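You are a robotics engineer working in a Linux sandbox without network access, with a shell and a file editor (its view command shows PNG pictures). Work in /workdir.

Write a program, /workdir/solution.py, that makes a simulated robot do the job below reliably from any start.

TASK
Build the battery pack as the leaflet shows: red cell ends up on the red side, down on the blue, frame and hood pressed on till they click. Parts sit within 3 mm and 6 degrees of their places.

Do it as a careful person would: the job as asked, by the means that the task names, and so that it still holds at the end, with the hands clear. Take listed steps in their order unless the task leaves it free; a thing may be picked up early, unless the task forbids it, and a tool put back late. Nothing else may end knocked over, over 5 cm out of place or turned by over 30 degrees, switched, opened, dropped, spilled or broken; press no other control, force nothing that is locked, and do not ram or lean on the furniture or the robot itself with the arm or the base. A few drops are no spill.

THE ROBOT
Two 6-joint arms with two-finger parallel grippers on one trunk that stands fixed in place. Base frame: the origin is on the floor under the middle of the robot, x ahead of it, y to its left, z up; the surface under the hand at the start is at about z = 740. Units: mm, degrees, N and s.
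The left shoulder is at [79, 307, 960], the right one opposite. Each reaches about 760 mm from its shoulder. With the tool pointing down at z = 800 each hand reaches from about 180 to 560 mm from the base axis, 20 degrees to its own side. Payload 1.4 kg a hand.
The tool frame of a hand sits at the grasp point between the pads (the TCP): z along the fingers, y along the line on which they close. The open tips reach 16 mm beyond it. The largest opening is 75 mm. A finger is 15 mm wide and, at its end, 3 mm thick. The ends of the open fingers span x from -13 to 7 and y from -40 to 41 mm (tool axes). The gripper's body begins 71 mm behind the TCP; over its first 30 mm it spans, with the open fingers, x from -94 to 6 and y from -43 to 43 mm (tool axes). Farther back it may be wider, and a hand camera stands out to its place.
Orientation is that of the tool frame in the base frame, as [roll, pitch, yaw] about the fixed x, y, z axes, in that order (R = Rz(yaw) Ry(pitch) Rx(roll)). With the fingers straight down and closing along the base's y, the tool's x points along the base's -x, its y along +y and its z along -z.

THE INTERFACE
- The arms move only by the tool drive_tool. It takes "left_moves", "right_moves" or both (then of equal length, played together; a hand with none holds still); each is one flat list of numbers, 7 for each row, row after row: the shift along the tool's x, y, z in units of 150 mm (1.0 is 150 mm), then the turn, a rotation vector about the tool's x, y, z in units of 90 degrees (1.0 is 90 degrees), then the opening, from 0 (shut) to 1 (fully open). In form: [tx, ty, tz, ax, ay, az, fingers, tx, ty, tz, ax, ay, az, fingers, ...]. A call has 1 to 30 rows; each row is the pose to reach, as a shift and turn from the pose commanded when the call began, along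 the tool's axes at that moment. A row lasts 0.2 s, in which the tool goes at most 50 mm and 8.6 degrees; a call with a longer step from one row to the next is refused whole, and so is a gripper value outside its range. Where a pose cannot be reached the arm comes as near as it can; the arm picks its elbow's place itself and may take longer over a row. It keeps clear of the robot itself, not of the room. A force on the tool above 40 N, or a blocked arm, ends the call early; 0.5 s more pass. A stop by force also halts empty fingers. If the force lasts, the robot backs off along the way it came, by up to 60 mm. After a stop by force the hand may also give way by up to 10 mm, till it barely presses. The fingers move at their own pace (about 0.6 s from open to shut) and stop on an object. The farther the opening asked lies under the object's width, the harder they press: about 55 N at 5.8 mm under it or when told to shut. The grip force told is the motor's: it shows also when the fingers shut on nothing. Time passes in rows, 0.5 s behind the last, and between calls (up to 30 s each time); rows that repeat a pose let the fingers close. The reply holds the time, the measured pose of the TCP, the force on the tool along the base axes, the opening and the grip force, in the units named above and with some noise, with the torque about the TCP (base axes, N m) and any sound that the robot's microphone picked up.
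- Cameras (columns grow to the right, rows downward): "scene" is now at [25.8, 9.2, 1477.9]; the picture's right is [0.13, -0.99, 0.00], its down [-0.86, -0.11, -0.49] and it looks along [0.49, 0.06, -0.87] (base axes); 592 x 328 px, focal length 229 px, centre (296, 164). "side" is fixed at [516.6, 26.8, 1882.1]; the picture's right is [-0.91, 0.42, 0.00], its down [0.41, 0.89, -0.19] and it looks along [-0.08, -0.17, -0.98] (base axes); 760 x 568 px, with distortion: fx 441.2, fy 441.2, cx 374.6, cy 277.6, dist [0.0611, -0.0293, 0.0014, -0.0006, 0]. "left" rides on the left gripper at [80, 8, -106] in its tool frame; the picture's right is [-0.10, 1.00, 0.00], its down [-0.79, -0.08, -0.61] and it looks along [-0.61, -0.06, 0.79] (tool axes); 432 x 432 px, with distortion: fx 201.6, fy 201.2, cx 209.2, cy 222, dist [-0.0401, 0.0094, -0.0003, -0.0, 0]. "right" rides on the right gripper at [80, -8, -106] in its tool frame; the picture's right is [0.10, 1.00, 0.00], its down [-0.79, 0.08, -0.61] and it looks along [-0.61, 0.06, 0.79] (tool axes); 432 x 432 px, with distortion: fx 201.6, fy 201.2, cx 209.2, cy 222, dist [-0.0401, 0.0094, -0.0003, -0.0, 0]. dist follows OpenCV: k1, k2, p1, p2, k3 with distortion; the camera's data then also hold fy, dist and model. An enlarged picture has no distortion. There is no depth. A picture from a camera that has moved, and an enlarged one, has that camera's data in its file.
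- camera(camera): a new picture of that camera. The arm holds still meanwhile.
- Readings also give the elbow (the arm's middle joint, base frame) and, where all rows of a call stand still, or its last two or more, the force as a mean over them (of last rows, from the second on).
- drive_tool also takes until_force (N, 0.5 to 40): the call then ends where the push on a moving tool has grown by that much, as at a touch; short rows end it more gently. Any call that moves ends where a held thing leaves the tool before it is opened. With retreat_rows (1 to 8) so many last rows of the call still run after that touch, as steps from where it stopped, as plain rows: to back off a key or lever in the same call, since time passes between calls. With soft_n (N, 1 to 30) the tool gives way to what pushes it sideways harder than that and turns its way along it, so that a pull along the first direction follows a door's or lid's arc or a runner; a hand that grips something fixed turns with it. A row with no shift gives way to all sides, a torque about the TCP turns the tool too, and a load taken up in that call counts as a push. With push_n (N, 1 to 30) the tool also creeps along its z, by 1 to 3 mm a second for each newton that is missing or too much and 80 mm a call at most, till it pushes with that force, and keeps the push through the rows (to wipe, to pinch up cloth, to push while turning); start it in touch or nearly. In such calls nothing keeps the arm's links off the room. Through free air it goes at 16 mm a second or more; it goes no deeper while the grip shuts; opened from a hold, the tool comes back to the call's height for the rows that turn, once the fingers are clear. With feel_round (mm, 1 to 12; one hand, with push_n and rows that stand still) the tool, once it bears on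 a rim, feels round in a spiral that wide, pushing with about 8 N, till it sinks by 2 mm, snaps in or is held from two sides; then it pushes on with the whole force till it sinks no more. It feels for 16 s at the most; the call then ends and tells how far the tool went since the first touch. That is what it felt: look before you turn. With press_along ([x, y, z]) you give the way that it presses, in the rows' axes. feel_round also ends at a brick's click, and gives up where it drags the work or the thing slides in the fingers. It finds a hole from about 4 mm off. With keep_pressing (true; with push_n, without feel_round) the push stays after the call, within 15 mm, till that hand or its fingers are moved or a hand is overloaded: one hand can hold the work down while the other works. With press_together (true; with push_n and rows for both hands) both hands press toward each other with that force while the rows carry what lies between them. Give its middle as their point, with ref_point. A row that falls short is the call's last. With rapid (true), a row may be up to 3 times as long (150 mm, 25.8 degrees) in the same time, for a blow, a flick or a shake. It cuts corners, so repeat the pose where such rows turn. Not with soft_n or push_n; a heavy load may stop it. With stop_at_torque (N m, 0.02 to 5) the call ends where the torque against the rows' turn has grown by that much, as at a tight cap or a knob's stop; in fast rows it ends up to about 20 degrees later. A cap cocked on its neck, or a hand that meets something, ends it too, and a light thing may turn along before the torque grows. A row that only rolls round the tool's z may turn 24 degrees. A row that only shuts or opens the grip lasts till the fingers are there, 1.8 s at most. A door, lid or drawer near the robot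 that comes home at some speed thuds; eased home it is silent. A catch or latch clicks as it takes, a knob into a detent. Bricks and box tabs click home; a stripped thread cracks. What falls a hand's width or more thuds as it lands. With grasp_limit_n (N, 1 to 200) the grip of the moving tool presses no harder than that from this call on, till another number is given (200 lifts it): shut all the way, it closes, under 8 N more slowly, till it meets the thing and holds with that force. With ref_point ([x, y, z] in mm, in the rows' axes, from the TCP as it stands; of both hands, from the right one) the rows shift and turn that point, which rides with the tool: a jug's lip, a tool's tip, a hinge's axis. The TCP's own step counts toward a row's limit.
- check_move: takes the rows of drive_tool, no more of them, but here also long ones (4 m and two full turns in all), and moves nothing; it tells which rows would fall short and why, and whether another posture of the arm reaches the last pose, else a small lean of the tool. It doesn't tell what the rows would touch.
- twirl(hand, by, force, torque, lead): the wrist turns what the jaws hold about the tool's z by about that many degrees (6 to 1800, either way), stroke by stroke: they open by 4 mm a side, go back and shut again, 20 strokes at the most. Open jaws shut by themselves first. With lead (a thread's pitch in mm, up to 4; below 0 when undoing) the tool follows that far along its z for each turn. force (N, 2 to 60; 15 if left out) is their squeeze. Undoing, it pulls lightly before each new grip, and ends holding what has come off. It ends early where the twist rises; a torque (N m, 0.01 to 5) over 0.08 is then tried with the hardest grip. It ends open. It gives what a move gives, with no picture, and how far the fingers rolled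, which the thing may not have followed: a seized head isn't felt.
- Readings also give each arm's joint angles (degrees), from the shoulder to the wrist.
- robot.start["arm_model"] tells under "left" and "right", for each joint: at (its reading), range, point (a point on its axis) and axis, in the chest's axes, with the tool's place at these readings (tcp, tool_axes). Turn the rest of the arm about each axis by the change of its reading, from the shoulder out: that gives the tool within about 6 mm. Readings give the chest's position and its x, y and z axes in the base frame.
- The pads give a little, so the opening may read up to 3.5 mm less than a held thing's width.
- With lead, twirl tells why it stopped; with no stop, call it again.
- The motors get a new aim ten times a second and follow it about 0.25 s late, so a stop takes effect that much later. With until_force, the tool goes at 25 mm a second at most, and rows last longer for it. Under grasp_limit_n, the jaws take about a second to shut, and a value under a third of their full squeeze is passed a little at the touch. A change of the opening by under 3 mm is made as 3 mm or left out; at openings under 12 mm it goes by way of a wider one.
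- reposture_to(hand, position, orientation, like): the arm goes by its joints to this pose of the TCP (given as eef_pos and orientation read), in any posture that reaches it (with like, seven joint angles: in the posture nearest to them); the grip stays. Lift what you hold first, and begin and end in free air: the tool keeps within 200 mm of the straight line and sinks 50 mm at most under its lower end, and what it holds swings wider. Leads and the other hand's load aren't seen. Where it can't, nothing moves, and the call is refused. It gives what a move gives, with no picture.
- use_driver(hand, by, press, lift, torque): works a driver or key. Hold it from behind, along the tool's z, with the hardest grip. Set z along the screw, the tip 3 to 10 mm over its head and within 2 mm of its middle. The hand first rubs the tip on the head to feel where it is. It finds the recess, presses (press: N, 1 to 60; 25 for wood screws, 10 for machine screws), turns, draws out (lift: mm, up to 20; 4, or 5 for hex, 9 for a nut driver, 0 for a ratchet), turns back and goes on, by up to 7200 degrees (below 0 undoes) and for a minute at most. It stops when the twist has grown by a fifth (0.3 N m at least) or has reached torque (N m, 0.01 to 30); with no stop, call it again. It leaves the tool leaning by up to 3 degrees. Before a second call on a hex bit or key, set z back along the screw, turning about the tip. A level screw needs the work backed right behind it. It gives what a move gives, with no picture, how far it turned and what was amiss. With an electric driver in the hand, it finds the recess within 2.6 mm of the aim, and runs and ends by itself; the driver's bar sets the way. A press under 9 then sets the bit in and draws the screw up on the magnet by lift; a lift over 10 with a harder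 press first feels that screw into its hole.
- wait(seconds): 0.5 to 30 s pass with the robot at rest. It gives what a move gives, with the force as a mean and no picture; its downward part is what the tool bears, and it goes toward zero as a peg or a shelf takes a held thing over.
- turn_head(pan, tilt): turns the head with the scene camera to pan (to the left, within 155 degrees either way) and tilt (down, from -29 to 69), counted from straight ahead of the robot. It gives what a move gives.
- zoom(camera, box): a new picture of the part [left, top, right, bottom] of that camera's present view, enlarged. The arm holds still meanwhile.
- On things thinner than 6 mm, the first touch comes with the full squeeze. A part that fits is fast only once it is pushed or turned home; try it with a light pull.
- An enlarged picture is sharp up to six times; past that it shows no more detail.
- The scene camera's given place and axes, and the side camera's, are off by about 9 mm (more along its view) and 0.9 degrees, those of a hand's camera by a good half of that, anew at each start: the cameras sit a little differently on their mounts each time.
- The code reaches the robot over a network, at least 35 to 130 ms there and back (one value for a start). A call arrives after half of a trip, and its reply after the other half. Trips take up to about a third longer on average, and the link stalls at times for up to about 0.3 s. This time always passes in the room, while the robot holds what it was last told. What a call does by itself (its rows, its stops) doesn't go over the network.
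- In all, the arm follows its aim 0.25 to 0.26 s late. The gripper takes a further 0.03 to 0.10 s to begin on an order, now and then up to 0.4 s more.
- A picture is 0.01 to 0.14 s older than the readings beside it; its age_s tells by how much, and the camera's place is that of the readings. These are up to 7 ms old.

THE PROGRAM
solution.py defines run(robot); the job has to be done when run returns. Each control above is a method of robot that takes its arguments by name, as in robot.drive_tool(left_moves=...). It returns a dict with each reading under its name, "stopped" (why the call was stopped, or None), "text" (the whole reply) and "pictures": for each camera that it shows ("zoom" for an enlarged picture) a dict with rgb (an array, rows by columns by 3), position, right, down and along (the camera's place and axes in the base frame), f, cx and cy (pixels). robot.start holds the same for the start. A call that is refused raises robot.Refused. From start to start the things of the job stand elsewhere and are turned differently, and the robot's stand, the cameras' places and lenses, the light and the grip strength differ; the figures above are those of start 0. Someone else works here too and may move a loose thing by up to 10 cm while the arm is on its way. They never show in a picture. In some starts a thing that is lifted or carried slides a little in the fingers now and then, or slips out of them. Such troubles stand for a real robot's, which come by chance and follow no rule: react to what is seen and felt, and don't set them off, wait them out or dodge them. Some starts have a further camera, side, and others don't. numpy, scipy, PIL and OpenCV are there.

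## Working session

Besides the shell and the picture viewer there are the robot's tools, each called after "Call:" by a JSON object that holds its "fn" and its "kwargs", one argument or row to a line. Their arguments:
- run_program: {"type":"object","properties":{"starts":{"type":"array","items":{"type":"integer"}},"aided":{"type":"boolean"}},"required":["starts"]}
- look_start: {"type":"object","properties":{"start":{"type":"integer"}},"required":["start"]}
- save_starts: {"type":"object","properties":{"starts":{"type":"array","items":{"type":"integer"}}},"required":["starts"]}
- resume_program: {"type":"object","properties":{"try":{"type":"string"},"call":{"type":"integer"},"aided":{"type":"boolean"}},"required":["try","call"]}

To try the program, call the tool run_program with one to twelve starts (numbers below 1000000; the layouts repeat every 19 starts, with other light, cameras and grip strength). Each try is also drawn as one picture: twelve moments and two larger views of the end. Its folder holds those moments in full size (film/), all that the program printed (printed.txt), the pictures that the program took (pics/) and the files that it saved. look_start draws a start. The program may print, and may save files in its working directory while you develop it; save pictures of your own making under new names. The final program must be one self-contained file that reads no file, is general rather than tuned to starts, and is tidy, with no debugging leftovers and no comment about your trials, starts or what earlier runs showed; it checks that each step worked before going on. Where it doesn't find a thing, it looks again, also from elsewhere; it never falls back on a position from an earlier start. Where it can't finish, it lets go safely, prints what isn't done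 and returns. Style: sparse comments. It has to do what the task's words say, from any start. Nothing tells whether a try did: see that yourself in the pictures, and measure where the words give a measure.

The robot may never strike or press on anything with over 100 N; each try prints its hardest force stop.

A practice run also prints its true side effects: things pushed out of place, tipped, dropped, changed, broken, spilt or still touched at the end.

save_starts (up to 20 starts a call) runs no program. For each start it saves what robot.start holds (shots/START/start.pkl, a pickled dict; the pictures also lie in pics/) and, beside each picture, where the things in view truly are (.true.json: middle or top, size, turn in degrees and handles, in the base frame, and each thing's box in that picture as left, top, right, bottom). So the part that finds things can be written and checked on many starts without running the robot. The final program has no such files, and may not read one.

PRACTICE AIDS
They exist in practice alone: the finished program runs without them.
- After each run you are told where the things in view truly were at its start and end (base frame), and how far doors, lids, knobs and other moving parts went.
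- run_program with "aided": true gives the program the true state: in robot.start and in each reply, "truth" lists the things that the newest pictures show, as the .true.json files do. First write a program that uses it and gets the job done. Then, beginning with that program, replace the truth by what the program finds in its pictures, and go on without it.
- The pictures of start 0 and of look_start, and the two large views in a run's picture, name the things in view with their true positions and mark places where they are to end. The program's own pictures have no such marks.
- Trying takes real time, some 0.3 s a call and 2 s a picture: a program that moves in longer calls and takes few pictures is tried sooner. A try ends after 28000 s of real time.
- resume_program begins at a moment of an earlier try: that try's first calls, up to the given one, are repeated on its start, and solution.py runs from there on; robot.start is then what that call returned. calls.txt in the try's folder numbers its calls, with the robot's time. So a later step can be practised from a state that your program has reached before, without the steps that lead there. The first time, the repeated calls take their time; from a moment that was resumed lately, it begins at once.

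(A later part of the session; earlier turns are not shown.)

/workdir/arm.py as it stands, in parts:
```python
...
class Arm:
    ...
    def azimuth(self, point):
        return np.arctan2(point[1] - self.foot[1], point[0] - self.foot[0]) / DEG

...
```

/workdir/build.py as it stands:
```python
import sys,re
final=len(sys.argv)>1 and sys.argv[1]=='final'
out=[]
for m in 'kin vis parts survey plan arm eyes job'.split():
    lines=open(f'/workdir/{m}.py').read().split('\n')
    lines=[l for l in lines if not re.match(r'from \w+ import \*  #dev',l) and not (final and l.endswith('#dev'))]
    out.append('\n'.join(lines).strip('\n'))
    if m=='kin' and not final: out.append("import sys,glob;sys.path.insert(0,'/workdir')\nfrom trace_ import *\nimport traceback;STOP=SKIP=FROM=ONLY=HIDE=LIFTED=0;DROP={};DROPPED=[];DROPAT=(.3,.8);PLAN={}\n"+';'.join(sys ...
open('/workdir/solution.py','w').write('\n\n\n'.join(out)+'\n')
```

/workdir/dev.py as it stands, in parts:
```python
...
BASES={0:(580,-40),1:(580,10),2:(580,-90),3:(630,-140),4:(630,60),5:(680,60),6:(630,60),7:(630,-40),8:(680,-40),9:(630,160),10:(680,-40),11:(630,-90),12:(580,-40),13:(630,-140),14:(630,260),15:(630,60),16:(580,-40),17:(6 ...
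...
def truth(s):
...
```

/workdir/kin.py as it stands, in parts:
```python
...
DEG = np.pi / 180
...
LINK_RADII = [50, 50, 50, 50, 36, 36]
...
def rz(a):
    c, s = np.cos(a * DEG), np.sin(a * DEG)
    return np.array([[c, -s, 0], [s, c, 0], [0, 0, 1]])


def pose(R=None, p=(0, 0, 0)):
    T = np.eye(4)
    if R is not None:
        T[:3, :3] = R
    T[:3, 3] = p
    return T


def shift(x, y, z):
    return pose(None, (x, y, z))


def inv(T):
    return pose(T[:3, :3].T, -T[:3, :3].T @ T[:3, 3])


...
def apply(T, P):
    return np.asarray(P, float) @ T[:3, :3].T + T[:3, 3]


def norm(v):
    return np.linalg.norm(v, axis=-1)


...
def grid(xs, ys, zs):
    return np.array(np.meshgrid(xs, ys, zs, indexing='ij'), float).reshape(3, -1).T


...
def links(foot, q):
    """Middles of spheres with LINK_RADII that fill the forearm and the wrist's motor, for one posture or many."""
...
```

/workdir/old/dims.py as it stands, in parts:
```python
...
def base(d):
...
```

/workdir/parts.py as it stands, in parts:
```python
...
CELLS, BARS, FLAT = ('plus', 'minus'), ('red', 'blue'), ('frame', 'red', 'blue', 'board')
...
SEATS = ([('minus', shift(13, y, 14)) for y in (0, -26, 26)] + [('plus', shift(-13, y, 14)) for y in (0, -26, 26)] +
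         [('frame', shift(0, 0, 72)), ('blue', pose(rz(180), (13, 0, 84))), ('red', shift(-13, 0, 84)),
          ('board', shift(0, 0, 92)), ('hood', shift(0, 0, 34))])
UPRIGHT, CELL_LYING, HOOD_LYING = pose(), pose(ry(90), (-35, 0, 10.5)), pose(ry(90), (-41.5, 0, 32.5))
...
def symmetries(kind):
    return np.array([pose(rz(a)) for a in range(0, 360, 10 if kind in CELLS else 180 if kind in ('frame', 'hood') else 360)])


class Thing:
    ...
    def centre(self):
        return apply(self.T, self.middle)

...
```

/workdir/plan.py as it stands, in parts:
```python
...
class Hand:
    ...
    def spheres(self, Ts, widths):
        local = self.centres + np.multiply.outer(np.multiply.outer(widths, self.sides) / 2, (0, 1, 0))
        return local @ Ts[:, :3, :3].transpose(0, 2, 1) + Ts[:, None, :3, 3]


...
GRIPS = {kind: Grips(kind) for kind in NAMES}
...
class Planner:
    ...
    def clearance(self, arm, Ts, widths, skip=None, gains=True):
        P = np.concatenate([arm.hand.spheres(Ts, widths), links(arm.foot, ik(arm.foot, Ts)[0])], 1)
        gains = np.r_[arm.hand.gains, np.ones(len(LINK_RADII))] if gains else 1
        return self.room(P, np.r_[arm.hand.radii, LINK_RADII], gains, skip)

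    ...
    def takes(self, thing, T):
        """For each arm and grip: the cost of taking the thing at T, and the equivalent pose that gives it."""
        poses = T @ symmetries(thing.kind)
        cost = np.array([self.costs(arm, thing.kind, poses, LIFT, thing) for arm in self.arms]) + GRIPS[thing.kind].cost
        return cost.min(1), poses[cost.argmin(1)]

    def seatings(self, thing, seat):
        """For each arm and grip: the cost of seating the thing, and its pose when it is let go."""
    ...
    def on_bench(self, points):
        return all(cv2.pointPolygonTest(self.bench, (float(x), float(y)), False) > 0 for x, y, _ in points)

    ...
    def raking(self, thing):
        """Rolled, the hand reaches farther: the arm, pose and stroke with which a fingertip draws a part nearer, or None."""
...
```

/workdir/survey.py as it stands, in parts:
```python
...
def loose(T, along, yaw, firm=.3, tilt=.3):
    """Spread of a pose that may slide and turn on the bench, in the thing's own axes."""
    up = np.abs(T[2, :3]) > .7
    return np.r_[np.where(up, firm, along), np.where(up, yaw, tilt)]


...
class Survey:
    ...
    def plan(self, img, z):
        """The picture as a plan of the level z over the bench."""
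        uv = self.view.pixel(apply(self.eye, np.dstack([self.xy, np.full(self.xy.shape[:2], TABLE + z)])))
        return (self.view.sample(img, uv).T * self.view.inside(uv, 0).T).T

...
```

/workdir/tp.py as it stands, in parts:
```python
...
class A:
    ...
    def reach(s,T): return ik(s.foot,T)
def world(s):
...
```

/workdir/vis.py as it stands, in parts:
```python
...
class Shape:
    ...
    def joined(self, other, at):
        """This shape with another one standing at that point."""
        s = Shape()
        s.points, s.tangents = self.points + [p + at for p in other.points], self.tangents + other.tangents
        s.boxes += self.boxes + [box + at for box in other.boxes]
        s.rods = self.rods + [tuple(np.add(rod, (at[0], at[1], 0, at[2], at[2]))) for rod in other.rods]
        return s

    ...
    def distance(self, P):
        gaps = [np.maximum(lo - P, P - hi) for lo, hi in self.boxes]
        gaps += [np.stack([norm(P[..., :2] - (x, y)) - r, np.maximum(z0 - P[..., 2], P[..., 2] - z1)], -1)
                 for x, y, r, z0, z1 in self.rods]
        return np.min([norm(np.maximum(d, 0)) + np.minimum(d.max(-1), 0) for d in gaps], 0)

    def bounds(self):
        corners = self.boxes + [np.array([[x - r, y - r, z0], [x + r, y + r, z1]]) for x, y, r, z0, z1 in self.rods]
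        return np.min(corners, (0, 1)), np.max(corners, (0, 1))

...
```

View /workdir/pics/dist.png

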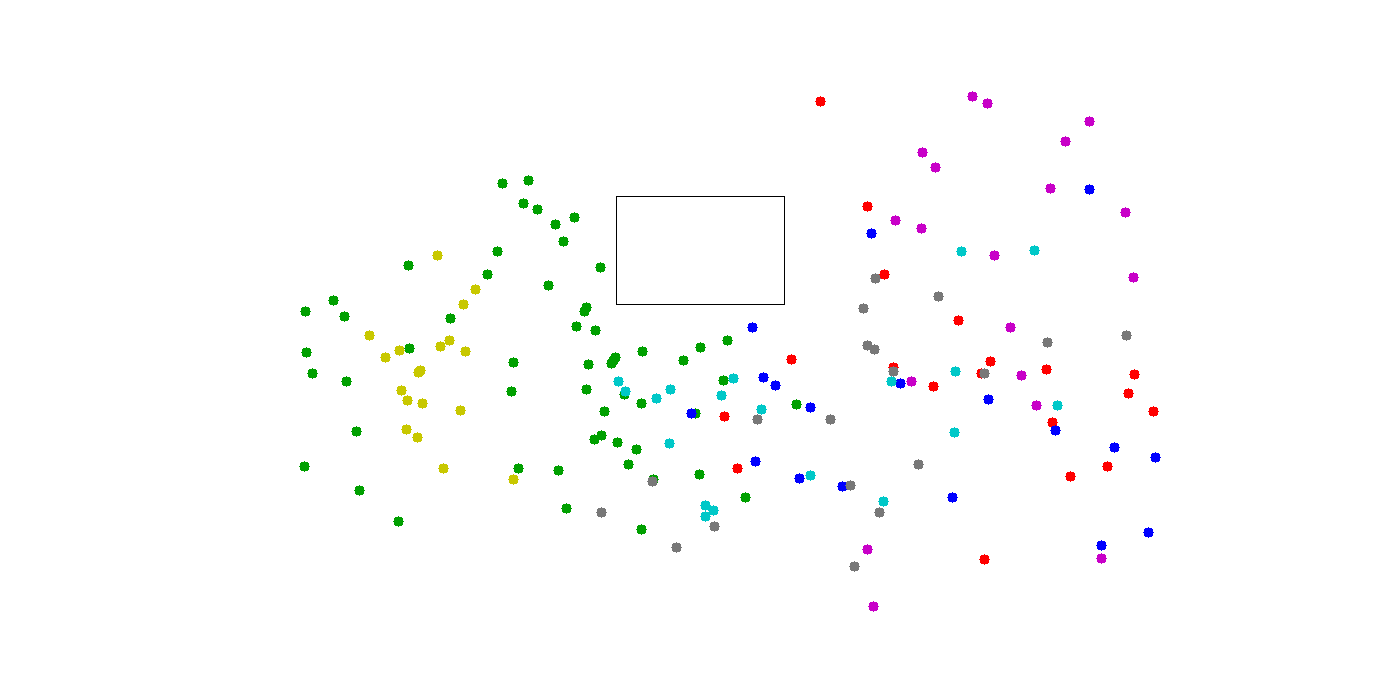

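```bash
cd /workdir && cat > syn.py <<'EOF'
from tp import *
import collections
D=collections.defaultdict(list)
for s in range(19):
    for t in truth(s):
        if t.kind!='base': D[t.kind].append(t.centre[:2]-BASES[s])
POOL=dict(plus=D['plus'],holder=D['holder'],hood=D['hood']+D['red'][:8],**{k:D['red']+D['blue']+D['board']+D['frame'] for k in FLAT})
POOL['red']=POOL['blue']=POOL['red']+D['hood']
def synth(seed):
    rng=np.random.default_rng(seed);s=int(rng.integers(19));P=world(s);b=P.base.T[:2,3];P.loose=[]
    for kind in ['holder','hood','frame','red','blue','board','plus','plus','plus']:
        for _ in range(2000):
            xy=b+POOL[kind][rng.integers(len(POOL[kind]))]+rng.normal(0,35,2);yaw=rng.uniform(-25,25) if kind=='holder' else rng.uniform(0,360)
            t=Thing(kind,pose(rz(yaw),(*xy,740))@(HOOD_LYING if kind=='hood' else np.eye(4)))
            r=min(norm(xy-(60,300)),norm(xy-(60,-300)))
            if r>(730 if kind in('hood','red','blue','plus') else 620) or xy[0]<220: continue
            lo,hi=t.shape.bounds();pts=apply(t.T,grid(*[np.linspace(a,c,7) for a,c in zip(lo,hi)]))
            if min(o.shape.distance(apply(inv(o.T),pts)).min() for o in [P.base]+P.walls+P.loose)>22 and P.on_bench(pts): break
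        P.loose.append(t)
        if kind=='holder': P.loose+=[Thing('minus',t.T@shift(x,y,4)) for x,y in((25,-50),(-25,0),(25,50))]
    for t in P.loose: t.rough=None
    return P,s
def solve(P):
    out=[];ok=True
    for kind,seat in SEATS:
        txt=''
        for k in range(6):
            c=[t for t in P.loose if t.kind==kind]
            for depth,P.daring in ((0,0),(2,0),(2,3.5)):
                hops=[(P.plan(t,seat,depth),t) for t in c];hops=[h for h in hops if h[0]]
                if hops: break
            h,t=min(hops,key=lambda h:h[0].cost) if hops else (None,c[0])
            if kind in FLAT and not (h and h.arm.reach(h.source@h.grip)[0][2]>40):
                st=P.raking(t)
                if st: t.T=shift(*st[2]*.8)@t.T;txt+='~';continue
            if not h:
                r=min(norm(t.centre[:2]-(60,300)),norm(t.centre[:2]-(60,-300)))
                txt+='FAIL%s r%d y%d'%(np.round(t.centre[:2]).astype(int),r,np.arctan2(t.T[1,1],t.T[0,1])/DEG);ok=False;break
            txt+=h.arm.name+'T'*int(h.tow)+'!'*bool(P.daring);t.T=h.target
            if h.final: break
            txt+='>'
        P.loose.remove(t);t.T=P.base.T@seat
        if kind in CELLS or kind=='frame': P.base.shape=P.base.shape.joined(t.shape,seat[:3,3])
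        else: P.placed.append(t)
        out.append(kind[:2]+':'+txt)
    return ok,' '.join(out)
if __name__=='__main__':
    for seed in range(int(sys.argv[1]),int(sys.argv[2])):
        t0=time.time();P,s=synth(seed);ok,txt=solve(P)
        print(seed,BASES[s],'%.0fs'%(time.time()-t0),txt,flush=True)
EOF
(OMP_NUM_THREADS=1 timeout 550 python3 syn.py 0 60 > syn_a.txt &  OMP_NUM_THREADS=1 timeout 550 python3 syn.py 60 120 > syn_b.txt; wait); cat syn_a.txt syn_b.txt | wc -l; grep -h FAIL syn_a.txt syn_b.txt; head -5 syn_a.txt
```

```text
120
13 (630, 10) 2s mi:L mi:L mi:L pl:L pl:L pl:L fr:L bl:R>R re:R bo:L ho:FAIL[ 254 -135] r254 y-166
35 (580, 10) 3s mi:L mi:L mi:L pl:L pl:L pl:L fr:R bl:R re:FAIL[222 109] r250 y167 bo:L ho:L
54 (680, 60) 2s mi:L mi:L mi:L pl:L pl:L pl:L fr:L bl:L re:R>L bo:R>L ho:FAIL[ 354 -123] r342 y-99
58 (630, 160) 2s mi:L mi:L mi:L pl:L pl:L pl:L fr:L bl:L re:L bo:L ho:FAIL[389 110] r380 y-77
84 (580, -40) 3s mi:R mi:R mi:L pl:L pl:L pl:L fr:L bl:R re:R bo:FAIL[ 236 -158] r226 y169 ho:R
0 (580, -40) 2s mi:L mi:L mi:L pl:L pl:L pl:L fr:L bl:R re:R bo:R ho:R
1 (680, -40) 3s mi:R mi:R mi:L pl:R pl:R pl:L fr:R bl:R>R re:L>R bo:L>R ho:RT>R
2 (630, 60) 4s mi:L mi:L mi:L pl:L pl:R pl:L fr:L bl:R>L re:L bo:R>L ho:R>L
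3 (630, 60) 3s mi:L mi:L mi:L pl:L pl:L pl:L fr:L bl:L>R re:L bo:R>L ho:R
4 (630, -140) 3s mi:R mi:R mi:L pl:R pl:R pl:R fr:R bl:R re:R bo:R>R ho:RT>R
```

```bash
cd /workdir && cat > syn1.py <<'EOF'
from syn import *
for seed in (13,54,58):
    P,s=synth(seed);t=[x for x in P.loose if x.kind=='hood'][0];P.loose=[x for x in P.loose if x.kind in('hood','holder')]
    for kind,seat in SEATS[:-1]: P.placed.append(Thing(kind,P.base.T@seat))
    hd=np.arctan2(t.T[1,2],t.T[0,2])/DEG
    print(seed,t.centre,'handle dir',hd,'az',[a.azimuth(t.centre) for a in P.arms],[ (x.kind,x.centre) for x in P.loose])
    for P.daring in (0,3.5):
        take,_=P.takes(t,t.T);put,_=P.seatings(t,SEATS[-1][1]);print(np.isfinite(take).sum(1),np.isfinite(put).sum(1))
        for a in (0,1):
            i=np.flatnonzero(np.isfinite(take[a]));print('  ',a,i,take[a][i].round(1))
EOF
python3 syn1.py
```

```text
13 [ 254.12 -134.89  772.5 ] handle dir 103.06677749982136 az [np.float64(-65.94530028175816), np.float64(40.38253118489984)] [('holder', array([517.26, 306.53, 751.  ])), ('hood', array([ 254.12, -134.89,  772.5 ]))]
[0 0] [33 31]
   0 [] []
   1 [] []
[0 0] [33 31]
   0 [] []
   1 [] []
54 [ 353.66 -123.22  772.5 ] handle dir 170.84419621407443 az [np.float64(-55.244963925075844), np.float64(31.047079201368458)] [('holder', array([583.09, 354.58, 751.  ])), ('hood', array([ 353.66, -123.22,  772.5 ]))]
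[0 0] [29 17]
   0 [] []
   1 [] []
[0 0] [31 17]
   0 [] []
   1 [] []
58 [389.25 110.18 772.5 ] handle dir -167.65344300049046 az [np.float64(-29.96455506183839), np.float64(51.24594644701046)] [('holder', array([469.22, 463.82, 751.  ])), ('hood', array([389.25, 110.18, 772.5 ]))]
[0 0] [39  0]
   0 [] []
   1 [] []
[0 0] [41  3]
   0 [] []
   1 [] []
```

```bash
cd /workdir && cat > syn1.py <<'EOF'
from syn import *
G=GRIPS['hood']
print([(int(round(np.arctan2(G.T[i][0,2],-G.T[i][2,2])/DEG)),float(G.cost[i])) for i in range(40)])
for seed in (13,54,58):
    P,s=synth(seed);t=[x for x in P.loose if x.kind=='hood'][0];P.loose=[x for x in P.loose if x.kind in('hood','holder')]
    for kind,seat in SEATS[:-1]: P.placed.append(Thing(kind,P.base.T@seat))
    print(seed)
    for arm in P.arms:
        for i in range(0,26,4):
            for turn in symmetries('hood'):
                T=t.T@turn@G.T[i]
                if T[2,2]>0: continue
                q,r=arm.reach(T);S=np.concatenate([arm.hand.spheres(T[None],[60.]),links(arm.foot,q[None])],1)[0];R=np.r_[arm.hand.radii,LINK_RADII]
                print('  ',arm.name,i,G.cost[i],q.round(),r.round(),'clear',P.clearance(arm,T[None],np.array([60.]),t).round(),'table',(S[:,2]-740-R).min().round(),'stand',(P.stand.shape.distance(S)-R).min().round())
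EOF
python3 syn1.py
```

```text
[(-62, inf), (-62, inf), (-59, inf), (-59, 3.5), (-56, inf), (-56, 3.5), (-53, inf), (-53, 3.5), (-50, 0.0), (-50, 3.5), (-47, 0.0), (-47, 3.5), (-44, 0.0), (-44, 3.5), (-41, 0.0), (-41, 3.5), (-38, 0.0), (-38, 3.5), (-35, 0.0), (-35, 3.5), (-32, 0.0), (-32, 3.5), (-29, 0.0), (-29, 3.5), (-26, 0.0), (-26, 3.5), (-23, 0.0), (-23, 3.5), (-20, 0.0), (-20, 3.5), (-17, 0.0), (-17, 3.5), (-14, 0.0), (-14, 3.5), (-11, 0.0), (-11, 3.5), (-8, 0.0), (-8, 3.5), (-5, 0.0), (-5, 3.5)]
13
   L 0 inf [-63.  33. 113.   7.   6.  12.] 125.0 clear [-15.] table 21.0 stand -9.0
   L 4 inf [-63.  31. 119.  -4.   8.  12.] 111.0 clear [-17.] table 21.0 stand -11.0
   L 8 0.0 [-62.  30. 126. -15.   9.  11.] 99.0 clear [-19.] table 21.0 stand -13.0
   L 12 0.0 [-61.  30. 131. -26.  11.  11.] 87.0 clear [-21.] table 21.0 stand -15.0
   L 16 0.0 [-61.  31. 137. -39.  13.  10.] 77.0 clear [-26.] table 20.0 stand -20.0
   L 20 0.0 [-60.  34. 141. -52.  14.   9.] 68.0 clear [-30.] table 7.0 stand -24.0
   L 24 0.0 [-59.  38. 144. -65.  16.   8.] 45.0 clear [-41.] table -7.0 stand -35.0
   R 0 inf [ 56.  30. 118.  52.  20. 136.] -37.0 clear [-15.] table 21.0 stand -9.0
   R 4 inf [ 58.  34. 113.  58.  23. 140.] -44.0 clear [-17.] table 21.0 stand -11.0
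   R 8 0.0 [ 60.  38. 108.  65.  26. 144.] -53.0 clear [-19.] table 21.0 stand -13.0
   R 12 0.0 [ 62.  44. 103.  72.  28. 149.] -61.0 clear [-21.] table 21.0 stand -15.0
   R 16 0.0 [ 63.  49.  97.  79.  30. 153.] -70.0 clear [-26.] table 20.0 stand -20.0
   R 20 0.0 [ 65.  55.  91.  86.  32. 157.] -79.0 clear [-30.] table 7.0 stand -24.0
   R 24 0.0 [ 66.  60.  85.  94.  33. 162.] -87.0 clear [-33.] table -7.0 stand -27.0
54
   L 0 inf [-64.  47.  86.  30. -22. -51.] 98.0 clear [-8.] table 21.0 stand -2.0
   L 4 inf [-65.  46.  91.  23. -28. -51.] 105.0 clear [-1.] table 21.0 stand 5.0
   L 8 0.0 [-67.  44.  96.  16. -33. -51.] 94.0 clear [-7.] table 21.0 stand -1.0
   L 12 0.0 [-69.  44. 100.   9. -38. -50.] 83.0 clear [-24.] table 21.0 stand -18.0
   L 16 0.0 [-71.  44. 104.   1. -44. -49.] 72.0 clear [-43.] table 20.0 stand -37.0
   L 20 0.0 [-72.  45. 108.  -8. -49. -46.] 62.0 clear [-58.] table 7.0 stand -52.0
   L 24 0.0 [-74.  46. 111. -18. -54. -43.] 51.0 clear [-70.] table -7.0 stand -64.0
   R 0 inf [ 43.  17. 138.   7.  22.  49.] 74.0 clear [-8.] table 21.0 stand -2.0
   R 4 inf [ 46.  17. 141.   1.  27.  50.] 67.0 clear [-3.] table 21.0 stand 3.0
   R 8 0.0 [ 49.  17. 145.  -5.  33.  51.] 60.0 clear [-6.] table 21.0 stand 0.0
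   R 12 0.0 [ 52.  18. 148. -12.  39.  52.] 54.0 clear [-24.] table 21.0 stand -18.0
   R 16 0.0 [ 55.  20. 151. -20.  45.  52.] 49.0 clear [-43.] table 20.0 stand -37.0
   R 20 0.0 [ 58.  24. 153. -28.  52.  52.] 44.0 clear [-58.] table 7.0 stand -52.0
   R 24 0.0 [ 61.  28. 155. -37.  58.  51.] 41.0 clear [-70.] table -7.0 stand -64.0
58
   L 0 inf [-41.  24. 128.  11. -22. -50.] 94.0 clear [-2.] table 21.0 stand 4.0
   L 4 inf [-44.  23. 132.   5. -28. -51.] 87.0 clear [7.] table 21.0 stand 13.0
   L 8 0.0 [-46.  23. 135.  -1. -33. -51.] 80.0 clear [22.] table 21.0 stand 28.0
   L 12 0.0 [-49.  23. 138.  -8. -39. -52.] 73.0 clear [9.] table 21.0 stand 15.0
   L 16 0.0 [-52.  25. 141. -15. -45. -52.] 68.0 clear [-9.] table 20.0 stand -3.0
   L 20 0.0 [-54.  28. 144. -24. -51. -51.] 58.0 clear [-23.] table 7.0 stand -17.0
   L 24 0.0 [-57.  31. 146. -33. -57. -49.] 46.0 clear [-36.] table -7.0 stand -30.0
   R 0 inf [58. 47. 86. 26. 20. 43.] 100.0 clear [1.] table 21.0 stand 7.0
   R 4 inf [60. 45. 93. 18. 24. 42.] 111.0 clear [8.] table 21.0 stand 14.0
   R 8 0.0 [62. 43. 98. 10. 29. 42.] 102.0 clear [18.] table 21.0 stand 24.0
   R 12 0.0 [ 63.  43. 103.   1.  34.  40.] 92.0 clear [9.] table 21.0 stand 15.0
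   R 16 0.0 [ 65.  43. 108.  -9.  39.  39.] 83.0 clear [-9.] table 20.0 stand -3.0
   R 20 0.0 [ 66.  44. 112. -19.  43.  36.] 73.0 clear [-23.] table 7.0 stand -17.0
   R 24 0.0 [ 68.  45. 116. -30.  48.  33.] 64.0 clear [-36.] table -7.0 stand -30.0
```

```bash
cd /workdir && python3 build.py dev "DROP=dict(frame=1,blue=1,red=1,board=1,hood=1)" "DROPAT=(.08,.8)" && cat dr.py sm.py
```

```text
# dr.py RUN_start : troubles with the truth of moved things at the next survey
import sys,re
prev=None
for l in open('/workdir/runs/%s/log.txt'%sys.argv[1]):
    l=l.strip()
    if l.startswith('truth'):
        n,t=l.split(' ',2)[1:];t=eval(t)
        ch=[x for x in t if prev is not None and not any(x[0]==y[0] and max(abs(a-b) for a,b in zip(x[1],y[1]))<2 for y in prev) and not (x[0]=='pack' and x[1][2]==789)]
        if ch: print('   T%s'%n,ch)
        prev=t
    elif l.startswith('survey'):
        s=eval(l[7:]);odd=[x for x in s if (x[2]>5 and x[0]!='hood')]
        print('   S',len(s),odd)
    elif re.match('TROUBLE|PROPPED|found|TAKE',l): print(l[:100])
"""sm.py RUN : one line per start"""
import sys,glob,re
for d in sorted(glob.glob('/workdir/runs/%s_*'%sys.argv[1]),key=lambda d:int(d.split('start')[1])):
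    L=open(d+'/log.txt').read().split('\n');out=[];cur=''
    for l in L:
        if l.startswith('TAKE'): w=l.split();out.append(w[1][:2]+w[2][0].upper()+('' if w[3]=='final' else 'T>' if w[3]=='tow' else '>'))
        elif l.startswith('  TEXT'): cur=cur[-300:]+l
        elif l.startswith('PRESS'): out[-1]+='P'
        elif l.startswith('  sunk'): out[-1]+='.'
        elif l.startswith('  SLIP'): out[-1]+='~'
        elif l.startswith('  GATE'): out[-1]+='g'
        elif l.startswith('TROUBLE'):
            t=('DROP' if 'left the tool' in cur else 'BLOCK' if 'blocked' in cur else 'FORCE') if 'stopped' in l else re.sub(r'the |\[.*','',l[8:]).strip();cur=''
            t='[%s]'%t
            if out and out[-1].startswith(t): out[-1]+='+'
            else: out.append(t)
        elif l.startswith('END'): out.append(l)
    print(d.split('start')[1]+':',' '.join(out))
```

Call:
{"fn": "run_program", "kwargs": {
  "starts": [95,96,97,98,99,100,101,102,103,104,105,107],
  "aided": true
}}

```text
start 95: the program ran to its end; ended at 1179 s after 671 calls; force stops 0; side effects: none; picture: runs/043_start95/film.png
truly, at the start (base frame, mm): green pack cell middle [613.0, 86.0, 775.0], turned -39.0 degrees; green pack cell middle [519.0, 355.0, 775.0], turned -179.0 degrees; green pack cell middle [417.0, -35.0, 775.0], turned 68.0 degrees; green pack cell middle [500.0, 143.0, 779.0], turned -95.0 degrees; green pack cell middle [454.0, 197.0, 779.0], turned -95.0 degrees; green pack cell middle [508.0, 242.0, 779.0], turned -95.0 degrees; red bus bar middle [463.0, -233.0, 754.0], turned -24.0 degrees; blue bus bar middle [423.0, -150.0, 754.0], turned -162.0 degrees; green circuit board middle [425.0, -397.0, 749.0], turned 97.0 degrees; white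 spacer frame middle [318.0, 59.0, 749.0], turned -158.0 degrees; clear pack hood middle [553.0, -473.0, 773.0], turned 1.0 degrees; thing middle [521.0, 565.0, 778.0], turned -90.0 degrees; yellow cell holder middle [479.0, 195.0, 751.0], turned -95.0 degrees; pack base middle [580.0, -40.0, 781.0], turned -90.0 degrees; thing middle [627.0, 565.0, 778.0], turned -90.0 degrees
truly, at the end (base frame, mm): green pack cell middle [567.0, -65.0, 789.0], turned -49.0 degrees; green pack cell middle [567.0, -40.0, 789.0], turned 146.0 degrees; green pack cell middle [567.0, -14.0, 789.0], turned 58.0 degrees; green pack cell middle [593.0, -39.0, 789.0], turned -115.0 degrees; green pack cell middle [594.0, -66.0, 789.0], turned -124.0 degrees; green pack cell middle [593.0, -13.0, 789.0], turned -118.0 degrees; red bus bar middle [567.0, -40.0, 838.0], turned -90.0 degrees; blue bus bar middle [594.0, -39.0, 838.0], turned -90.0 degrees; green circuit board middle [581.0, -39.0, 842.0], turned -89.0 degrees; white spacer frame middle [580.0, -40.0, 822.0], turned -90.0 degrees; clear pack hood middle [580.0, -40.0, 824.0], turned 90.0 degrees
Setback: forced drop
Setback: forced drop
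Setback: forced drop
Setback: forced drop
Setback: forced drop
The pack is built.

start 96: the program ran to its end; ended at 1325 s after 741 calls; force stops 0; side effects: none; picture: runs/043_start96/film.png
truly, at the start (base frame, mm): green pack cell middle [473.0, 95.0, 775.0], turned -139.0 degrees; green pack cell middle [627.0, 187.0, 775.0], turned -171.0 degrees; green pack cell middle [333.0, -35.0, 775.0], turned 83.0 degrees; green pack cell middle [441.0, 266.0, 779.0], turned -70.0 degrees; green pack cell middle [377.0, 296.0, 779.0], turned -70.0 degrees; green pack cell middle [407.0, 360.0, 779.0], turned -70.0 degrees; red bus bar middle [471.0, -81.0, 754.0], turned -29.0 degrees; blue bus bar middle [641.0, -379.0, 754.0], turned 163.0 degrees; green circuit board middle [579.0, -251.0, 749.0], turned -173.0 degrees; white spacer frame middle [264.0, -144.0, 749.0], turned 89.0 degrees; clear pack hood middle [449.0, -201.0, 773.0], turned 154.0 degrees; yellow cell holder middle [401.0, 304.0, 751.0], turned -70.0 degrees; thing middle [521.0, 615.0, 778.0], turned -90.0 degrees; thing middle [519.0, -595.0, 779.0], turned -90.0 degrees
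truly, at the end (base frame, mm): green pack cell middle [567.0, 10.0, 789.0], turned -140.0 degrees; green pack cell middle [567.0, -16.0, 789.0], turned 169.0 degrees; green pack cell middle [567.0, 36.0, 789.0], turned 103.0 degrees; green pack cell middle [593.0, 10.0, 789.0], turned -91.0 degrees; green pack cell middle [593.0, 36.0, 789.0], turned -101.0 degrees; green pack cell middle [593.0, -16.0, 789.0], turned -101.0 degrees; red bus bar middle [567.0, 10.0, 838.0], turned -90.0 degrees; blue bus bar middle [593.0, 10.0, 838.0], turned -90.0 degrees; green circuit board middle [580.0, 10.0, 842.0], turned -90.0 degrees; white spacer frame middle [580.0, 10.0, 822.0], turned 91.0 degrees; clear pack hood middle [580.0, 10.0, 824.0], turned 90.0 degrees
Setback: forced drop
Setback: forced drop
Setback: forced drop
Setback: forced drop
Setback: forced drop
Setback: the right arm was stopped
The pack is built.

start 97: the program ran to its end; ended at 1463 s after 883 calls; force stops 0; side effects: none; picture: runs/043_start97/film.png
truly, at the start (base frame, mm): green pack cell middle [457.0, 298.0, 775.0], turned -2.0 degrees; green pack cell middle [441.0, 24.0, 775.0], turned 162.0 degrees; green pack cell middle [647.0, 108.0, 775.0], turned -110.0 degrees; green pack cell middle [485.0, 140.0, 779.0], turned -90.0 degrees; green pack cell middle [435.0, 190.0, 779.0], turned -90.0 degrees; green pack cell middle [485.0, 240.0, 779.0], turned -90.0 degrees; red bus bar middle [444.0, -323.0, 754.0], turned -161.0 degrees; blue bus bar middle [453.0, -153.0, 754.0], turned 105.0 degrees; green circuit board middle [355.0, -200.0, 749.0], turned 82.0 degrees; white spacer frame middle [495.0, -516.0, 749.0], turned 145.0 degrees; clear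 pack hood middle [224.0, -263.0, 773.0], turned 104.0 degrees; thing middle [521.0, 515.0, 778.0], turned -90.0 degrees; yellow cell holder middle [460.0, 190.0, 751.0], turned -90.0 degrees; pack base middle [580.0, -90.0, 781.0], turned -90.0 degrees; thing middle [627.0, 515.0, 778.0], turned -90.0 degrees; thing middle [521.0, 725.0, 778.0], turned -90.0 degrees
truly, at the end (base frame, mm): green pack cell middle [567.0, -64.0, 789.0], turned -42.0 degrees; green pack cell middle [567.0, -90.0, 789.0], turned 143.0 degrees; green pack cell middle [567.0, -116.0, 789.0], turned -131.0 degrees; green pack cell middle [593.0, -90.0, 789.0], turned -121.0 degrees; green pack cell middle [593.0, -116.0, 789.0], turned -121.0 degrees; green pack cell middle [593.0, -64.0, 789.0], turned -143.0 degrees; red bus bar middle [566.0, -90.0, 838.0], turned -90.0 degrees; blue bus bar middle [592.0, -90.0, 838.0], turned -90.0 degrees; green circuit board middle [580.0, -90.0, 842.0], turned -90.0 degrees; white spacer frame middle [579.0, -90.0, 822.0], turned -90.0 degrees; clear pack hood middle [508.0, -193.0, 786.0], turned 103.0 degrees
Setback: forced drop
Setback: forced drop
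Setback: the blue bus bar has shifted too far in the fingers
Setback: the blue bus bar is not where it was
Setback: forced drop
Setback: forced drop
Setback: forced drop
Setback: the hood is not where it was
Setback: the hood is not where it was
Setback: the hood is not where it was
Setback: the hood is not where it was
Setback: the hood is not where it was
Setback: the hood is not where it was
Setback: the hood is not where it was
Setback: the hood is not where it was
Setback: the hood is not where it was
Setback: the hood is not where it was
Setback: the hood is not where it was
Setback: the hood is not where it was
Setback: the hood is not where it was
Not done: hood

start 98: the program ran to its end; ended at 1900 s after 1546 calls; force stops 0; side effects: none; picture: runs/043_start98/film.png
truly, at the start (base frame, mm): green pack cell middle [499.0, 214.0, 775.0], turned 6.0 degrees; green pack cell middle [372.0, -6.0, 775.0], turned -160.0 degrees; green pack cell middle [476.0, -236.0, 775.0], turned -111.0 degrees; green pack cell middle [592.0, 28.0, 779.0], turned -115.0 degrees; green pack cell middle [568.0, 95.0, 779.0], turned -115.0 degrees; green pack cell middle [634.0, 119.0, 779.0], turned -115.0 degrees; red bus bar middle [412.0, -177.0, 754.0], turned -172.0 degrees; blue bus bar middle [553.0, -192.0, 754.0], turned -72.0 degrees; green circuit board middle [499.0, -58.0, 749.0], turned -93.0 degrees; white spacer frame middle [509.0, -333.0, 749.0], turned -179.0 degrees; clear pack hood middle [475.0, -476.0, 773.0], turned 87.0 degrees; thing middle [571.0, 465.0, 778.0], turned -90.0 degrees; pack base middle [630.0, -140.0, 781.0], turned -90.0 degrees; thing middle [571.0, 675.0, 778.0], turned -90.0 degrees; thing middle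 [677.0, 465.0, 778.0], turned -90.0 degrees
truly, at the end (base frame, mm): green pack cell middle [616.0, -115.0, 789.0], turned -24.0 degrees; green pack cell middle [617.0, -141.0, 789.0], turned -180.0 degrees; green pack cell middle [617.0, -166.0, 789.0], turned -111.0 degrees; green pack cell middle [643.0, -141.0, 789.0], turned -123.0 degrees; green pack cell middle [643.0, -167.0, 789.0], turned -146.0 degrees; green pack cell middle [643.0, -114.0, 789.0], turned -135.0 degrees; red bus bar middle [412.0, -177.0, 754.0], turned -172.0 degrees; blue bus bar middle [553.0, -192.0, 754.0], turned -72.0 degrees; green circuit board middle [499.0, -58.0, 749.0], turned -93.0 degrees; white spacer frame middle [572.0, -250.0, 759.0], turned -155.0 degrees; clear pack hood middle [475.0, -476.0, 773.0], turned 87.0 degrees
Setback: forced drop
Setback: the frame is not seen
Setback: the frame is not seen
Setback: the frame is not seen
Setback: the frame is not seen
Setback: the frame is not seen
Setback: the frame is not seen
Setback: the frame is not seen
Setback: the frame is not seen
Setback: the frame is not seen
Setback: the frame is not seen
Setback: the frame is not seen
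Setback: the frame is not seen
Setback: the frame is not seen
Not done: frame, blue bus bar, red bus bar, circuit board, hood

start 99: the program ran to its end; ended at 1335 s after 757 calls; force stops 0; side effects: none; picture: runs/043_start99/film.png
truly, at the start (base frame, mm): green pack cell middle [529.0, 118.0, 775.0], turned -177.0 degrees; green pack cell middle [581.0, 427.0, 775.0], turned 128.0 degrees; green pack cell middle [412.0, 242.0, 775.0], turned 25.0 degrees; green pack cell middle [558.0, 258.0, 779.0], turned -98.0 degrees; green pack cell middle [515.0, 315.0, 779.0], turned -98.0 degrees; green pack cell middle [572.0, 357.0, 779.0], turned -98.0 degrees; red bus bar middle [674.0, -107.0, 754.0], turned 80.0 degrees; blue bus bar middle [335.0, -342.0, 754.0], turned 143.0 degrees; green circuit board middle [502.0, 27.0, 749.0], turned 95.0 degrees; white spacer frame middle [399.0, 108.0, 749.0], turned 55.0 degrees; clear pack hood middle [784.0, -212.0, 773.0], turned -161.0 degrees; pack base middle [630.0, 60.0, 781.0], turned -90.0 degrees; yellow cell holder middle [540.0, 311.0, 751.0], turned -98.0 degrees
truly, at the end (base frame, mm): green pack cell middle [617.0, 60.0, 789.0], turned -177.0 degrees; green pack cell middle [617.0, 34.0, 789.0], turned 87.0 degrees; green pack cell middle [617.0, 86.0, 789.0], turned 15.0 degrees; green pack cell middle [643.0, 86.0, 789.0], turned -108.0 degrees; green pack cell middle [643.0, 60.0, 789.0], turned -125.0 degrees; green pack cell middle [643.0, 34.0, 789.0], turned -124.0 degrees; red bus bar middle [616.0, 60.0, 838.0], turned -90.0 degrees; blue bus bar middle [642.0, 61.0, 838.0], turned -90.0 degrees; green circuit board middle [628.0, 61.0, 842.0],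 turned -90.0 degrees; white spacer frame middle [629.0, 60.0, 822.0], turned 90.0 degrees; clear pack hood middle [629.0, 60.0, 824.0], turned 90.0 degrees
Setback: forced drop
Setback: forced drop
Setback: forced drop
Setback: forced drop
Setback: forced drop
The pack is built.

start 100: the program ran to its end; ended at 1479 s after 794 calls; force stops 0; side effects: none; picture: runs/043_start100/film.png
truly, at the start (base frame, mm): green pack cell middle [464.0, 456.0, 775.0], turned 21.0 degrees; green pack cell middle [570.0, 77.0, 775.0], turned -17.0 degrees; green pack cell middle [488.0, 143.0, 775.0], turned 130.0 degrees; green pack cell middle [597.0, 266.0, 779.0], turned -103.0 degrees; green pack cell middle [560.0, 326.0, 779.0], turned -103.0 degrees; green pack cell middle [620.0, 363.0, 779.0], turned -103.0 degrees; red bus bar middle [656.0, -124.0, 754.0], turned 67.0 degrees; blue bus bar middle [531.0, -228.0, 754.0], turned -130.0 degrees; green circuit board middle [420.0, 47.0, 749.0], turned -117.0 degrees; white spacer frame middle [445.0, -90.0, 749.0], turned -160.0 degrees; clear pack hood middle [372.0, -341.0, 773.0], turned -20.0 degrees; thing middle [619.0, -545.0, 779.0], turned -90.0 degrees; yellow cell holder middle [584.0, 320.0, 751.0], turned -103.0 degrees
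truly, at the end (base frame, mm): green pack cell middle [667.0, 86.0, 789.0], turned -18.0 degrees; green pack cell middle [667.0, 60.0, 789.0], turned -27.0 degrees; green pack cell middle [666.0, 34.0, 789.0], turned 124.0 degrees; green pack cell middle [692.0, 86.0, 789.0], turned -123.0 degrees; green pack cell middle [693.0, 60.0, 789.0], turned -123.0 degrees; green pack cell middle [692.0, 34.0, 789.0], turned -145.0 degrees; red bus bar middle [667.0, 61.0, 838.0], turned -90.0 degrees; blue bus bar middle [693.0, 61.0, 838.0], turned -89.0 degrees; green circuit board middle [681.0, 61.0, 842.0], turned -90.0 degrees; white spacer frame middle [680.0, 60.0, 822.0], turned -90.0 degrees; clear pack hood middle [680.0, 60.0, 824.0], turned -90.0 degrees
Setback: forced drop
Setback: forced drop
Setback: forced drop
Setback: the red bus bar is not where it was
Setback: forced drop
Setback: forced drop
The pack is built.

start 101: the program ran to its end; ended at 1284 s after 746 calls; force stops 0; side effects: none; picture: runs/043_start101/film.png
truly, at the start (base frame, mm): green pack cell middle [573.0, 174.0, 775.0], turned 70.0 degrees; green pack cell middle [441.0, 166.0, 775.0], turned 174.0 degrees; green pack cell middle [390.0, 401.0, 775.0], turned -165.0 degrees; green pack cell middle [544.0, 307.0, 779.0], turned -102.0 degrees; green pack cell middle [506.0, 366.0, 779.0], turned -102.0 degrees; green pack cell middle [565.0, 405.0, 779.0], turned -102.0 degrees; red bus bar middle [464.0, 36.0, 754.0], turned -171.0 degrees; blue bus bar middle [348.0, -388.0, 754.0], turned -91.0 degrees; green circuit board middle [630.0, -273.0, 749.0], turned -55.0 degrees; white spacer frame middle [507.0, -224.0, 749.0], turned 141.0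 degrees; clear pack hood middle [759.0, -329.0, 773.0], turned 21.0 degrees; thing middle [569.0, -545.0, 779.0], turned -90.0 degrees; yellow cell holder middle [530.0, 361.0, 751.0], turned -102.0 degrees; thing middle [571.0, 665.0, 778.0], turned -90.0 degrees
truly, at the end (base frame, mm): green pack cell middle [616.0, 60.0, 789.0], turned 69.0 degrees; green pack cell middle [616.0, 34.0, 789.0], turned 164.0 degrees; green pack cell middle [617.0, 86.0, 789.0], turned 156.0 degrees; green pack cell middle [643.0, 86.0, 789.0], turned -124.0 degrees; green pack cell middle [643.0, 34.0, 789.0], turned -128.0 degrees; green pack cell middle [642.0, 60.0, 789.0], turned -144.0 degrees; red bus bar middle [617.0, 60.0, 838.0], turned -90.0 degrees; blue bus bar middle [643.0, 60.0, 838.0], turned -90.0 degrees; green circuit board middle [630.0, 61.0, 842.0], turned -90.0 degrees; white spacer frame middle [629.0, 60.0, 822.0], turned 90.0 degrees; clear pack hood middle [629.0, 60.0, 824.0], turned 90.0 degrees
Setback: forced drop
Setback: forced drop
Setback: forced drop
Setback: forced drop
Setback: forced drop
The pack is built.

start 102: the program ran to its end; ended at 1624 s after 1222 calls; force stops 0; side effects: none; picture: runs/043_start102/film.png
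truly, at the start (base frame, mm): green pack cell middle [486.0, 36.0, 775.0], turned 20.0 degrees; green pack cell middle [431.0, 24.0, 775.0], turned 10.0 degrees; green pack cell middle [564.0, 316.0, 775.0], turned 80.0 degrees; green pack cell middle [623.0, 168.0, 779.0], turned -58.0 degrees; green pack cell middle [554.0, 183.0, 779.0], turned -58.0 degrees; green pack cell middle [570.0, 252.0, 779.0], turned -58.0 degrees; red bus bar middle [519.0, -330.0, 754.0], turned 56.0 degrees; blue bus bar middle [433.0, -454.0, 754.0], turned 179.0 degrees; green circuit board middle [471.0, -101.0, 749.0], turned -126.0 degrees; white spacer frame middle [572.0, -203.0, 749.0], turned -5.0 degrees; clear pack hood middle [777.0, -327.0, 773.0], turned 22.0 degrees; pack base middle [630.0, -40.0, 781.0], turned -90.0 degrees; thing middle [571.0, 565.0, 778.0], turned -90.0 degrees
truly, at the end (base frame, mm): green pack cell middle [617.0, -14.0, 789.0], turned 12.0 degrees; green pack cell middle [616.0, -66.0, 789.0], turned -34.0 degrees; green pack cell middle [617.0, -40.0, 789.0], turned 53.0 degrees; green pack cell middle [643.0, -40.0, 789.0], turned -77.0 degrees; green pack cell middle [642.0, -66.0, 789.0], turned -79.0 degrees; green pack cell middle [642.0, -14.0, 789.0], turned -87.0 degrees; red bus bar middle [519.0, -330.0, 754.0], turned 56.0 degrees; blue bus bar middle [433.0, -454.0, 754.0], turned 179.0 degrees; green circuit board middle [470.0, -100.0, 749.0], turned -125.0 degrees; white spacer frame middle [552.0, -109.0, 767.0], turned 21.0 degrees; clear pack hood middle [777.0, -327.0, 773.0], turned 22.0 degrees
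Setback: the right arm was stopped
Setback: forced drop
Setback: the frame is not where it was
Setback: the frame is not where it was
Setback: the frame is not seen
Setback: the frame is not seen
Setback: the frame is not where it was
Setback: the frame is not seen
Setback: the frame is not where it was
Setback: the frame is not seen
Setback: the frame is not where it was
Setback: the frame is not seen
Setback: the frame is not seen
Setback: the frame is not where it was
Setback: the frame is not seen
Not done: frame, blue bus bar, red bus bar, circuit board, hood

start 103: the program ran to its end; ended at 976 s after 559 calls; force stops 0; side effects: none; picture: runs/043_start103/film.png
truly, at the start (base frame, mm): green pack cell middle [706.0, 105.0, 775.0], turned 11.0 degrees; green pack cell middle [619.0, 76.0, 775.0], turned -162.0 degrees; green pack cell middle [495.0, 59.0, 775.0], turned -165.0 degrees; green pack cell middle [572.0, 216.0, 779.0], turned -68.0 degrees; green pack cell middle [507.0, 243.0, 779.0], turned -68.0 degrees; green pack cell middle [535.0, 308.0, 779.0], turned -68.0 degrees; red bus bar middle [561.0, -386.0, 754.0], turned 90.0 degrees; blue bus bar middle [473.0, -495.0, 754.0], turned -119.0 degrees; green circuit board middle [429.0, -223.0, 749.0], turned 83.0 degrees; white spacer frame middle [511.0, -97.0, 749.0], turned -17.0 degrees; clear pack hood middle [675.0, -334.0, 773.0], turned -152.0 degrees; yellow cell holder middle [530.0, 253.0, 751.0], turned -68.0 degrees; thing middle [621.0, 565.0, 778.0], turned -90.0 degrees; pack base middle [680.0, -40.0, 781.0], turned -90.0 degrees
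truly, at the end (base frame, mm): green pack cell middle [667.0, -15.0, 789.0], turned -12.0 degrees; green pack cell middle [667.0, -66.0, 789.0], turned -168.0 degrees; green pack cell middle [667.0, -40.0, 789.0], turned 173.0 degrees; green pack cell middle [693.0, -66.0, 789.0], turned -85.0 degrees; green pack cell middle [693.0, -40.0, 789.0], turned -100.0 degrees; green pack cell middle [693.0, -14.0, 789.0], turned -87.0 degrees; red bus bar middle [561.0, -386.0, 754.0], turned 90.0 degrees; blue bus bar middle [600.0, -371.0, 750.0], turned -72.0 degrees; green circuit board middle [429.0, -223.0, 749.0], turned 83.0 degrees; white spacer frame middle [679.0, -41.0, 822.0], turned -91.0 degrees; clear pack hood middle [675.0, -334.0, 773.0], turned -152.0 degrees
Setback: forced drop
Setback: forced drop
Setback: no grip reaches the blue bus bar
Setback: no grip reaches the blue bus bar
Setback: no grip reaches the blue bus bar
Setback: no grip reaches the blue bus bar
Setback: no grip reaches the blue bus bar
Setback: no grip reaches the blue bus bar
Setback: no grip reaches the blue bus bar
Setback: no grip reaches the blue bus bar
Setback: no grip reaches the blue bus bar
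Setback: no grip reaches the blue bus bar
Setback: no grip reaches the blue bus bar
Setback: no grip reaches the blue bus bar
Setback: no grip reaches the blue bus bar
Not done: blue bus bar, red bus bar, circuit board, hood

start 104: the program ran to its end; ended at 1098 s after 605 calls; force stops 0; side effects: none; picture: runs/043_start104/film.png
truly, at the start (base frame, mm): green pack cell middle [554.0, 284.0, 775.0], turned 102.0 degrees; green pack cell middle [416.0, 232.0, 775.0], turned -115.0 degrees; green pack cell middle [469.0, 256.0, 775.0], turned 156.0 degrees; green pack cell middle [493.0, 349.0, 779.0], turned -92.0 degrees; green pack cell middle [445.0, 400.0, 779.0], turned -92.0 degrees; green pack cell middle [496.0, 449.0, 779.0], turned -92.0 degrees; red bus bar middle [321.0, -124.0, 754.0], turned -107.0 degrees; blue bus bar middle [497.0, -40.0, 754.0], turned -93.0 degrees; green circuit board middle [485.0, 139.0, 749.0], turned -84.0 degrees; white spacer frame middle [354.0, 146.0, 749.0], turned 36.0 degrees; clear pack hood middle [728.0, -62.0, 773.0], turned -97.0 degrees; yellow cell holder middle [470.0, 400.0, 751.0], turned -92.0 degrees
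truly, at the end (base frame, mm): green pack cell middle [617.0, 160.0, 789.0], turned 92.0 degrees; green pack cell middle [617.0, 186.0, 789.0], turned -115.0 degrees; green pack cell middle [616.0, 135.0, 789.0], turned 126.0 degrees; green pack cell middle [643.0, 135.0, 789.0], turned -124.0 degrees; green pack cell middle [643.0, 186.0, 789.0], turned -113.0 degrees; green pack cell middle [643.0, 161.0, 789.0], turned -123.0 degrees; red bus bar middle [617.0, 161.0, 838.0], turned -90.0 degrees; blue bus bar middle [642.0, 161.0, 838.0], turned -89.0 degrees; green circuit board middle [630.0, 160.0, 842.0], turned -91.0 degrees; white spacer frame middle [629.0, 160.0, 822.0], turned 90.0 degrees; clear pack hood middle [629.0, 160.0, 824.0], turned 90.0 degrees
Setback: forced drop
Setback: forced drop
Setback: forced drop
Setback: forced drop
Setback: forced drop
The pack is built.

start 105: the program ran to its end; ended at 1426 s after 804 calls; force stops 0; side effects: none; picture: runs/043_start105/film.png
truly, at the start (base frame, mm): green pack cell middle [582.0, 251.0, 775.0], turned -121.0 degrees; green pack cell middle [750.0, 132.0, 775.0], turned -93.0 degrees; green pack cell middle [451.0, 7.0, 775.0], turned 155.0 degrees; green pack cell middle [506.0, 183.0, 779.0], turned -64.0 degrees; green pack cell middle [439.0, 206.0, 779.0], turned -64.0 degrees; green pack cell middle [462.0, 273.0, 779.0], turned -64.0 degrees; red bus bar middle [556.0, -474.0, 754.0], turned -166.0 degrees; blue bus bar middle [500.0, -395.0, 754.0], turned -14.0 degrees; green circuit board middle [559.0, -295.0, 749.0], turned -23.0 degrees; white spacer frame middle [511.0, -170.0, 749.0], turned -5.0 degrees; clear pack hood middle [710.0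, -235.0, 773.0], turned -21.0 degrees; yellow cell holder middle [462.0, 217.0, 751.0], turned -64.0 degrees; thing middle [621.0, 565.0, 778.0], turned -90.0 degrees
truly, at the end (base frame, mm): green pack cell middle [667.0, -66.0, 789.0], turned -109.0 degrees; green pack cell middle [667.0, -15.0, 789.0], turned -103.0 degrees; green pack cell middle [666.0, -40.0, 789.0], turned 136.0 degrees; green pack cell middle [692.0, -67.0, 789.0], turned -99.0 degrees; green pack cell middle [693.0, -40.0, 789.0], turned -97.0 degrees; green pack cell middle [693.0, -15.0, 789.0], turned -95.0 degrees; red bus bar middle [666.0, -41.0, 838.0], turned -91.0 degrees; blue bus bar middle [693.0, -41.0, 838.0], turned -91.0 degrees; green circuit board middle [680.0, -40.0, 842.0], turned -90.0 degrees; white spacer frame middle [680.0, -41.0, 822.0], turned 89.0 degrees; clear pack hood middle [680.0, -41.0, 824.0], turned 90.0 degrees
Setback: the left arm was stopped
Setback: the cell with its red end up does not sit in its place
Setback: forced drop
Setback: forced drop
Setback: forced drop
Setback: forced drop
Setback: the hood is not where it was
Setback: forced drop
The pack is built.

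start 107: the program ran to its end; ended at 1167 s after 797 calls; force stops 0; side effects: none; picture: runs/043_start107/film.png
truly, at the start (base frame, mm): green pack cell middle [563.0, 60.0, 775.0], turned 19.0 degrees; green pack cell middle [483.0, -40.0, 775.0], turned 91.0 degrees; green pack cell middle [500.0, 65.0, 775.0], turned 178.0 degrees; green pack cell middle [484.0, 221.0, 779.0], turned -105.0 degrees; green pack cell middle [449.0, 282.0, 779.0], turned -105.0 degrees; green pack cell middle [510.0, 317.0, 779.0], turned -105.0 degrees; red bus bar middle [419.0, -493.0, 754.0], turned 51.0 degrees; blue bus bar middle [369.0, -95.0, 754.0], turned -14.0 degrees; green circuit board middle [398.0, -294.0, 749.0], turned 60.0 degrees; white spacer frame middle [552.0, -215.0, 749.0], turned 150.0 degrees; clear pack hood middle [642.0, -390.0, 773.0], turned 73.0 degrees; yellow cell holder middle [473.0, 275.0, 751.0], turned -105.0 degrees; thing middle [521.0, 565.0, 778.0], turned -90.0 degrees; pack base middle [580.0, -40.0, 781.0], turned -90.0 degrees; thing middle [627.0, 565.0, 778.0], turned -90.0 degrees
truly, at the end (base frame, mm): green pack cell middle [567.0, -40.0, 789.0], turned 10.0 degrees; green pack cell middle [567.0, -66.0, 789.0], turned 92.0 degrees; green pack cell middle [567.0, -14.0, 789.0], turned 169.0 degrees; green pack cell middle [593.0, -14.0, 789.0], turned -124.0 degrees; green pack cell middle [593.0, -66.0, 789.0], turned -134.0 degrees; green pack cell middle [593.0, -40.0, 789.0], turned -148.0 degrees; red bus bar middle [419.0, -493.0, 754.0], turned 51.0 degrees; blue bus bar middle [369.0, -95.0, 754.0], turned -14.0 degrees; green circuit board middle [398.0, -294.0, 749.0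], turned 60.0 degrees; white spacer frame middle [524.0, -123.0, 759.0], turned 141.0 degrees; clear pack hood middle [642.0, -390.0, 773.0], turned 73.0 degrees
Setback: forced drop
Setback: the frame is not where it was
Setback: the frame is not where it was
Setback: the frame is not where it was
Setback: the frame is not where it was
Setback: the frame is not where it was
Setback: the frame is not seen
Setback: the frame is not where it was
Setback: the frame is not where it was
Setback: the frame is not where it was
Setback: the frame is not where it was
Setback: the frame is not where it was
Setback: the frame is not where it was
Setback: the frame is not seen
Not done: frame, blue bus bar, red bus bar, circuit board, hood
```

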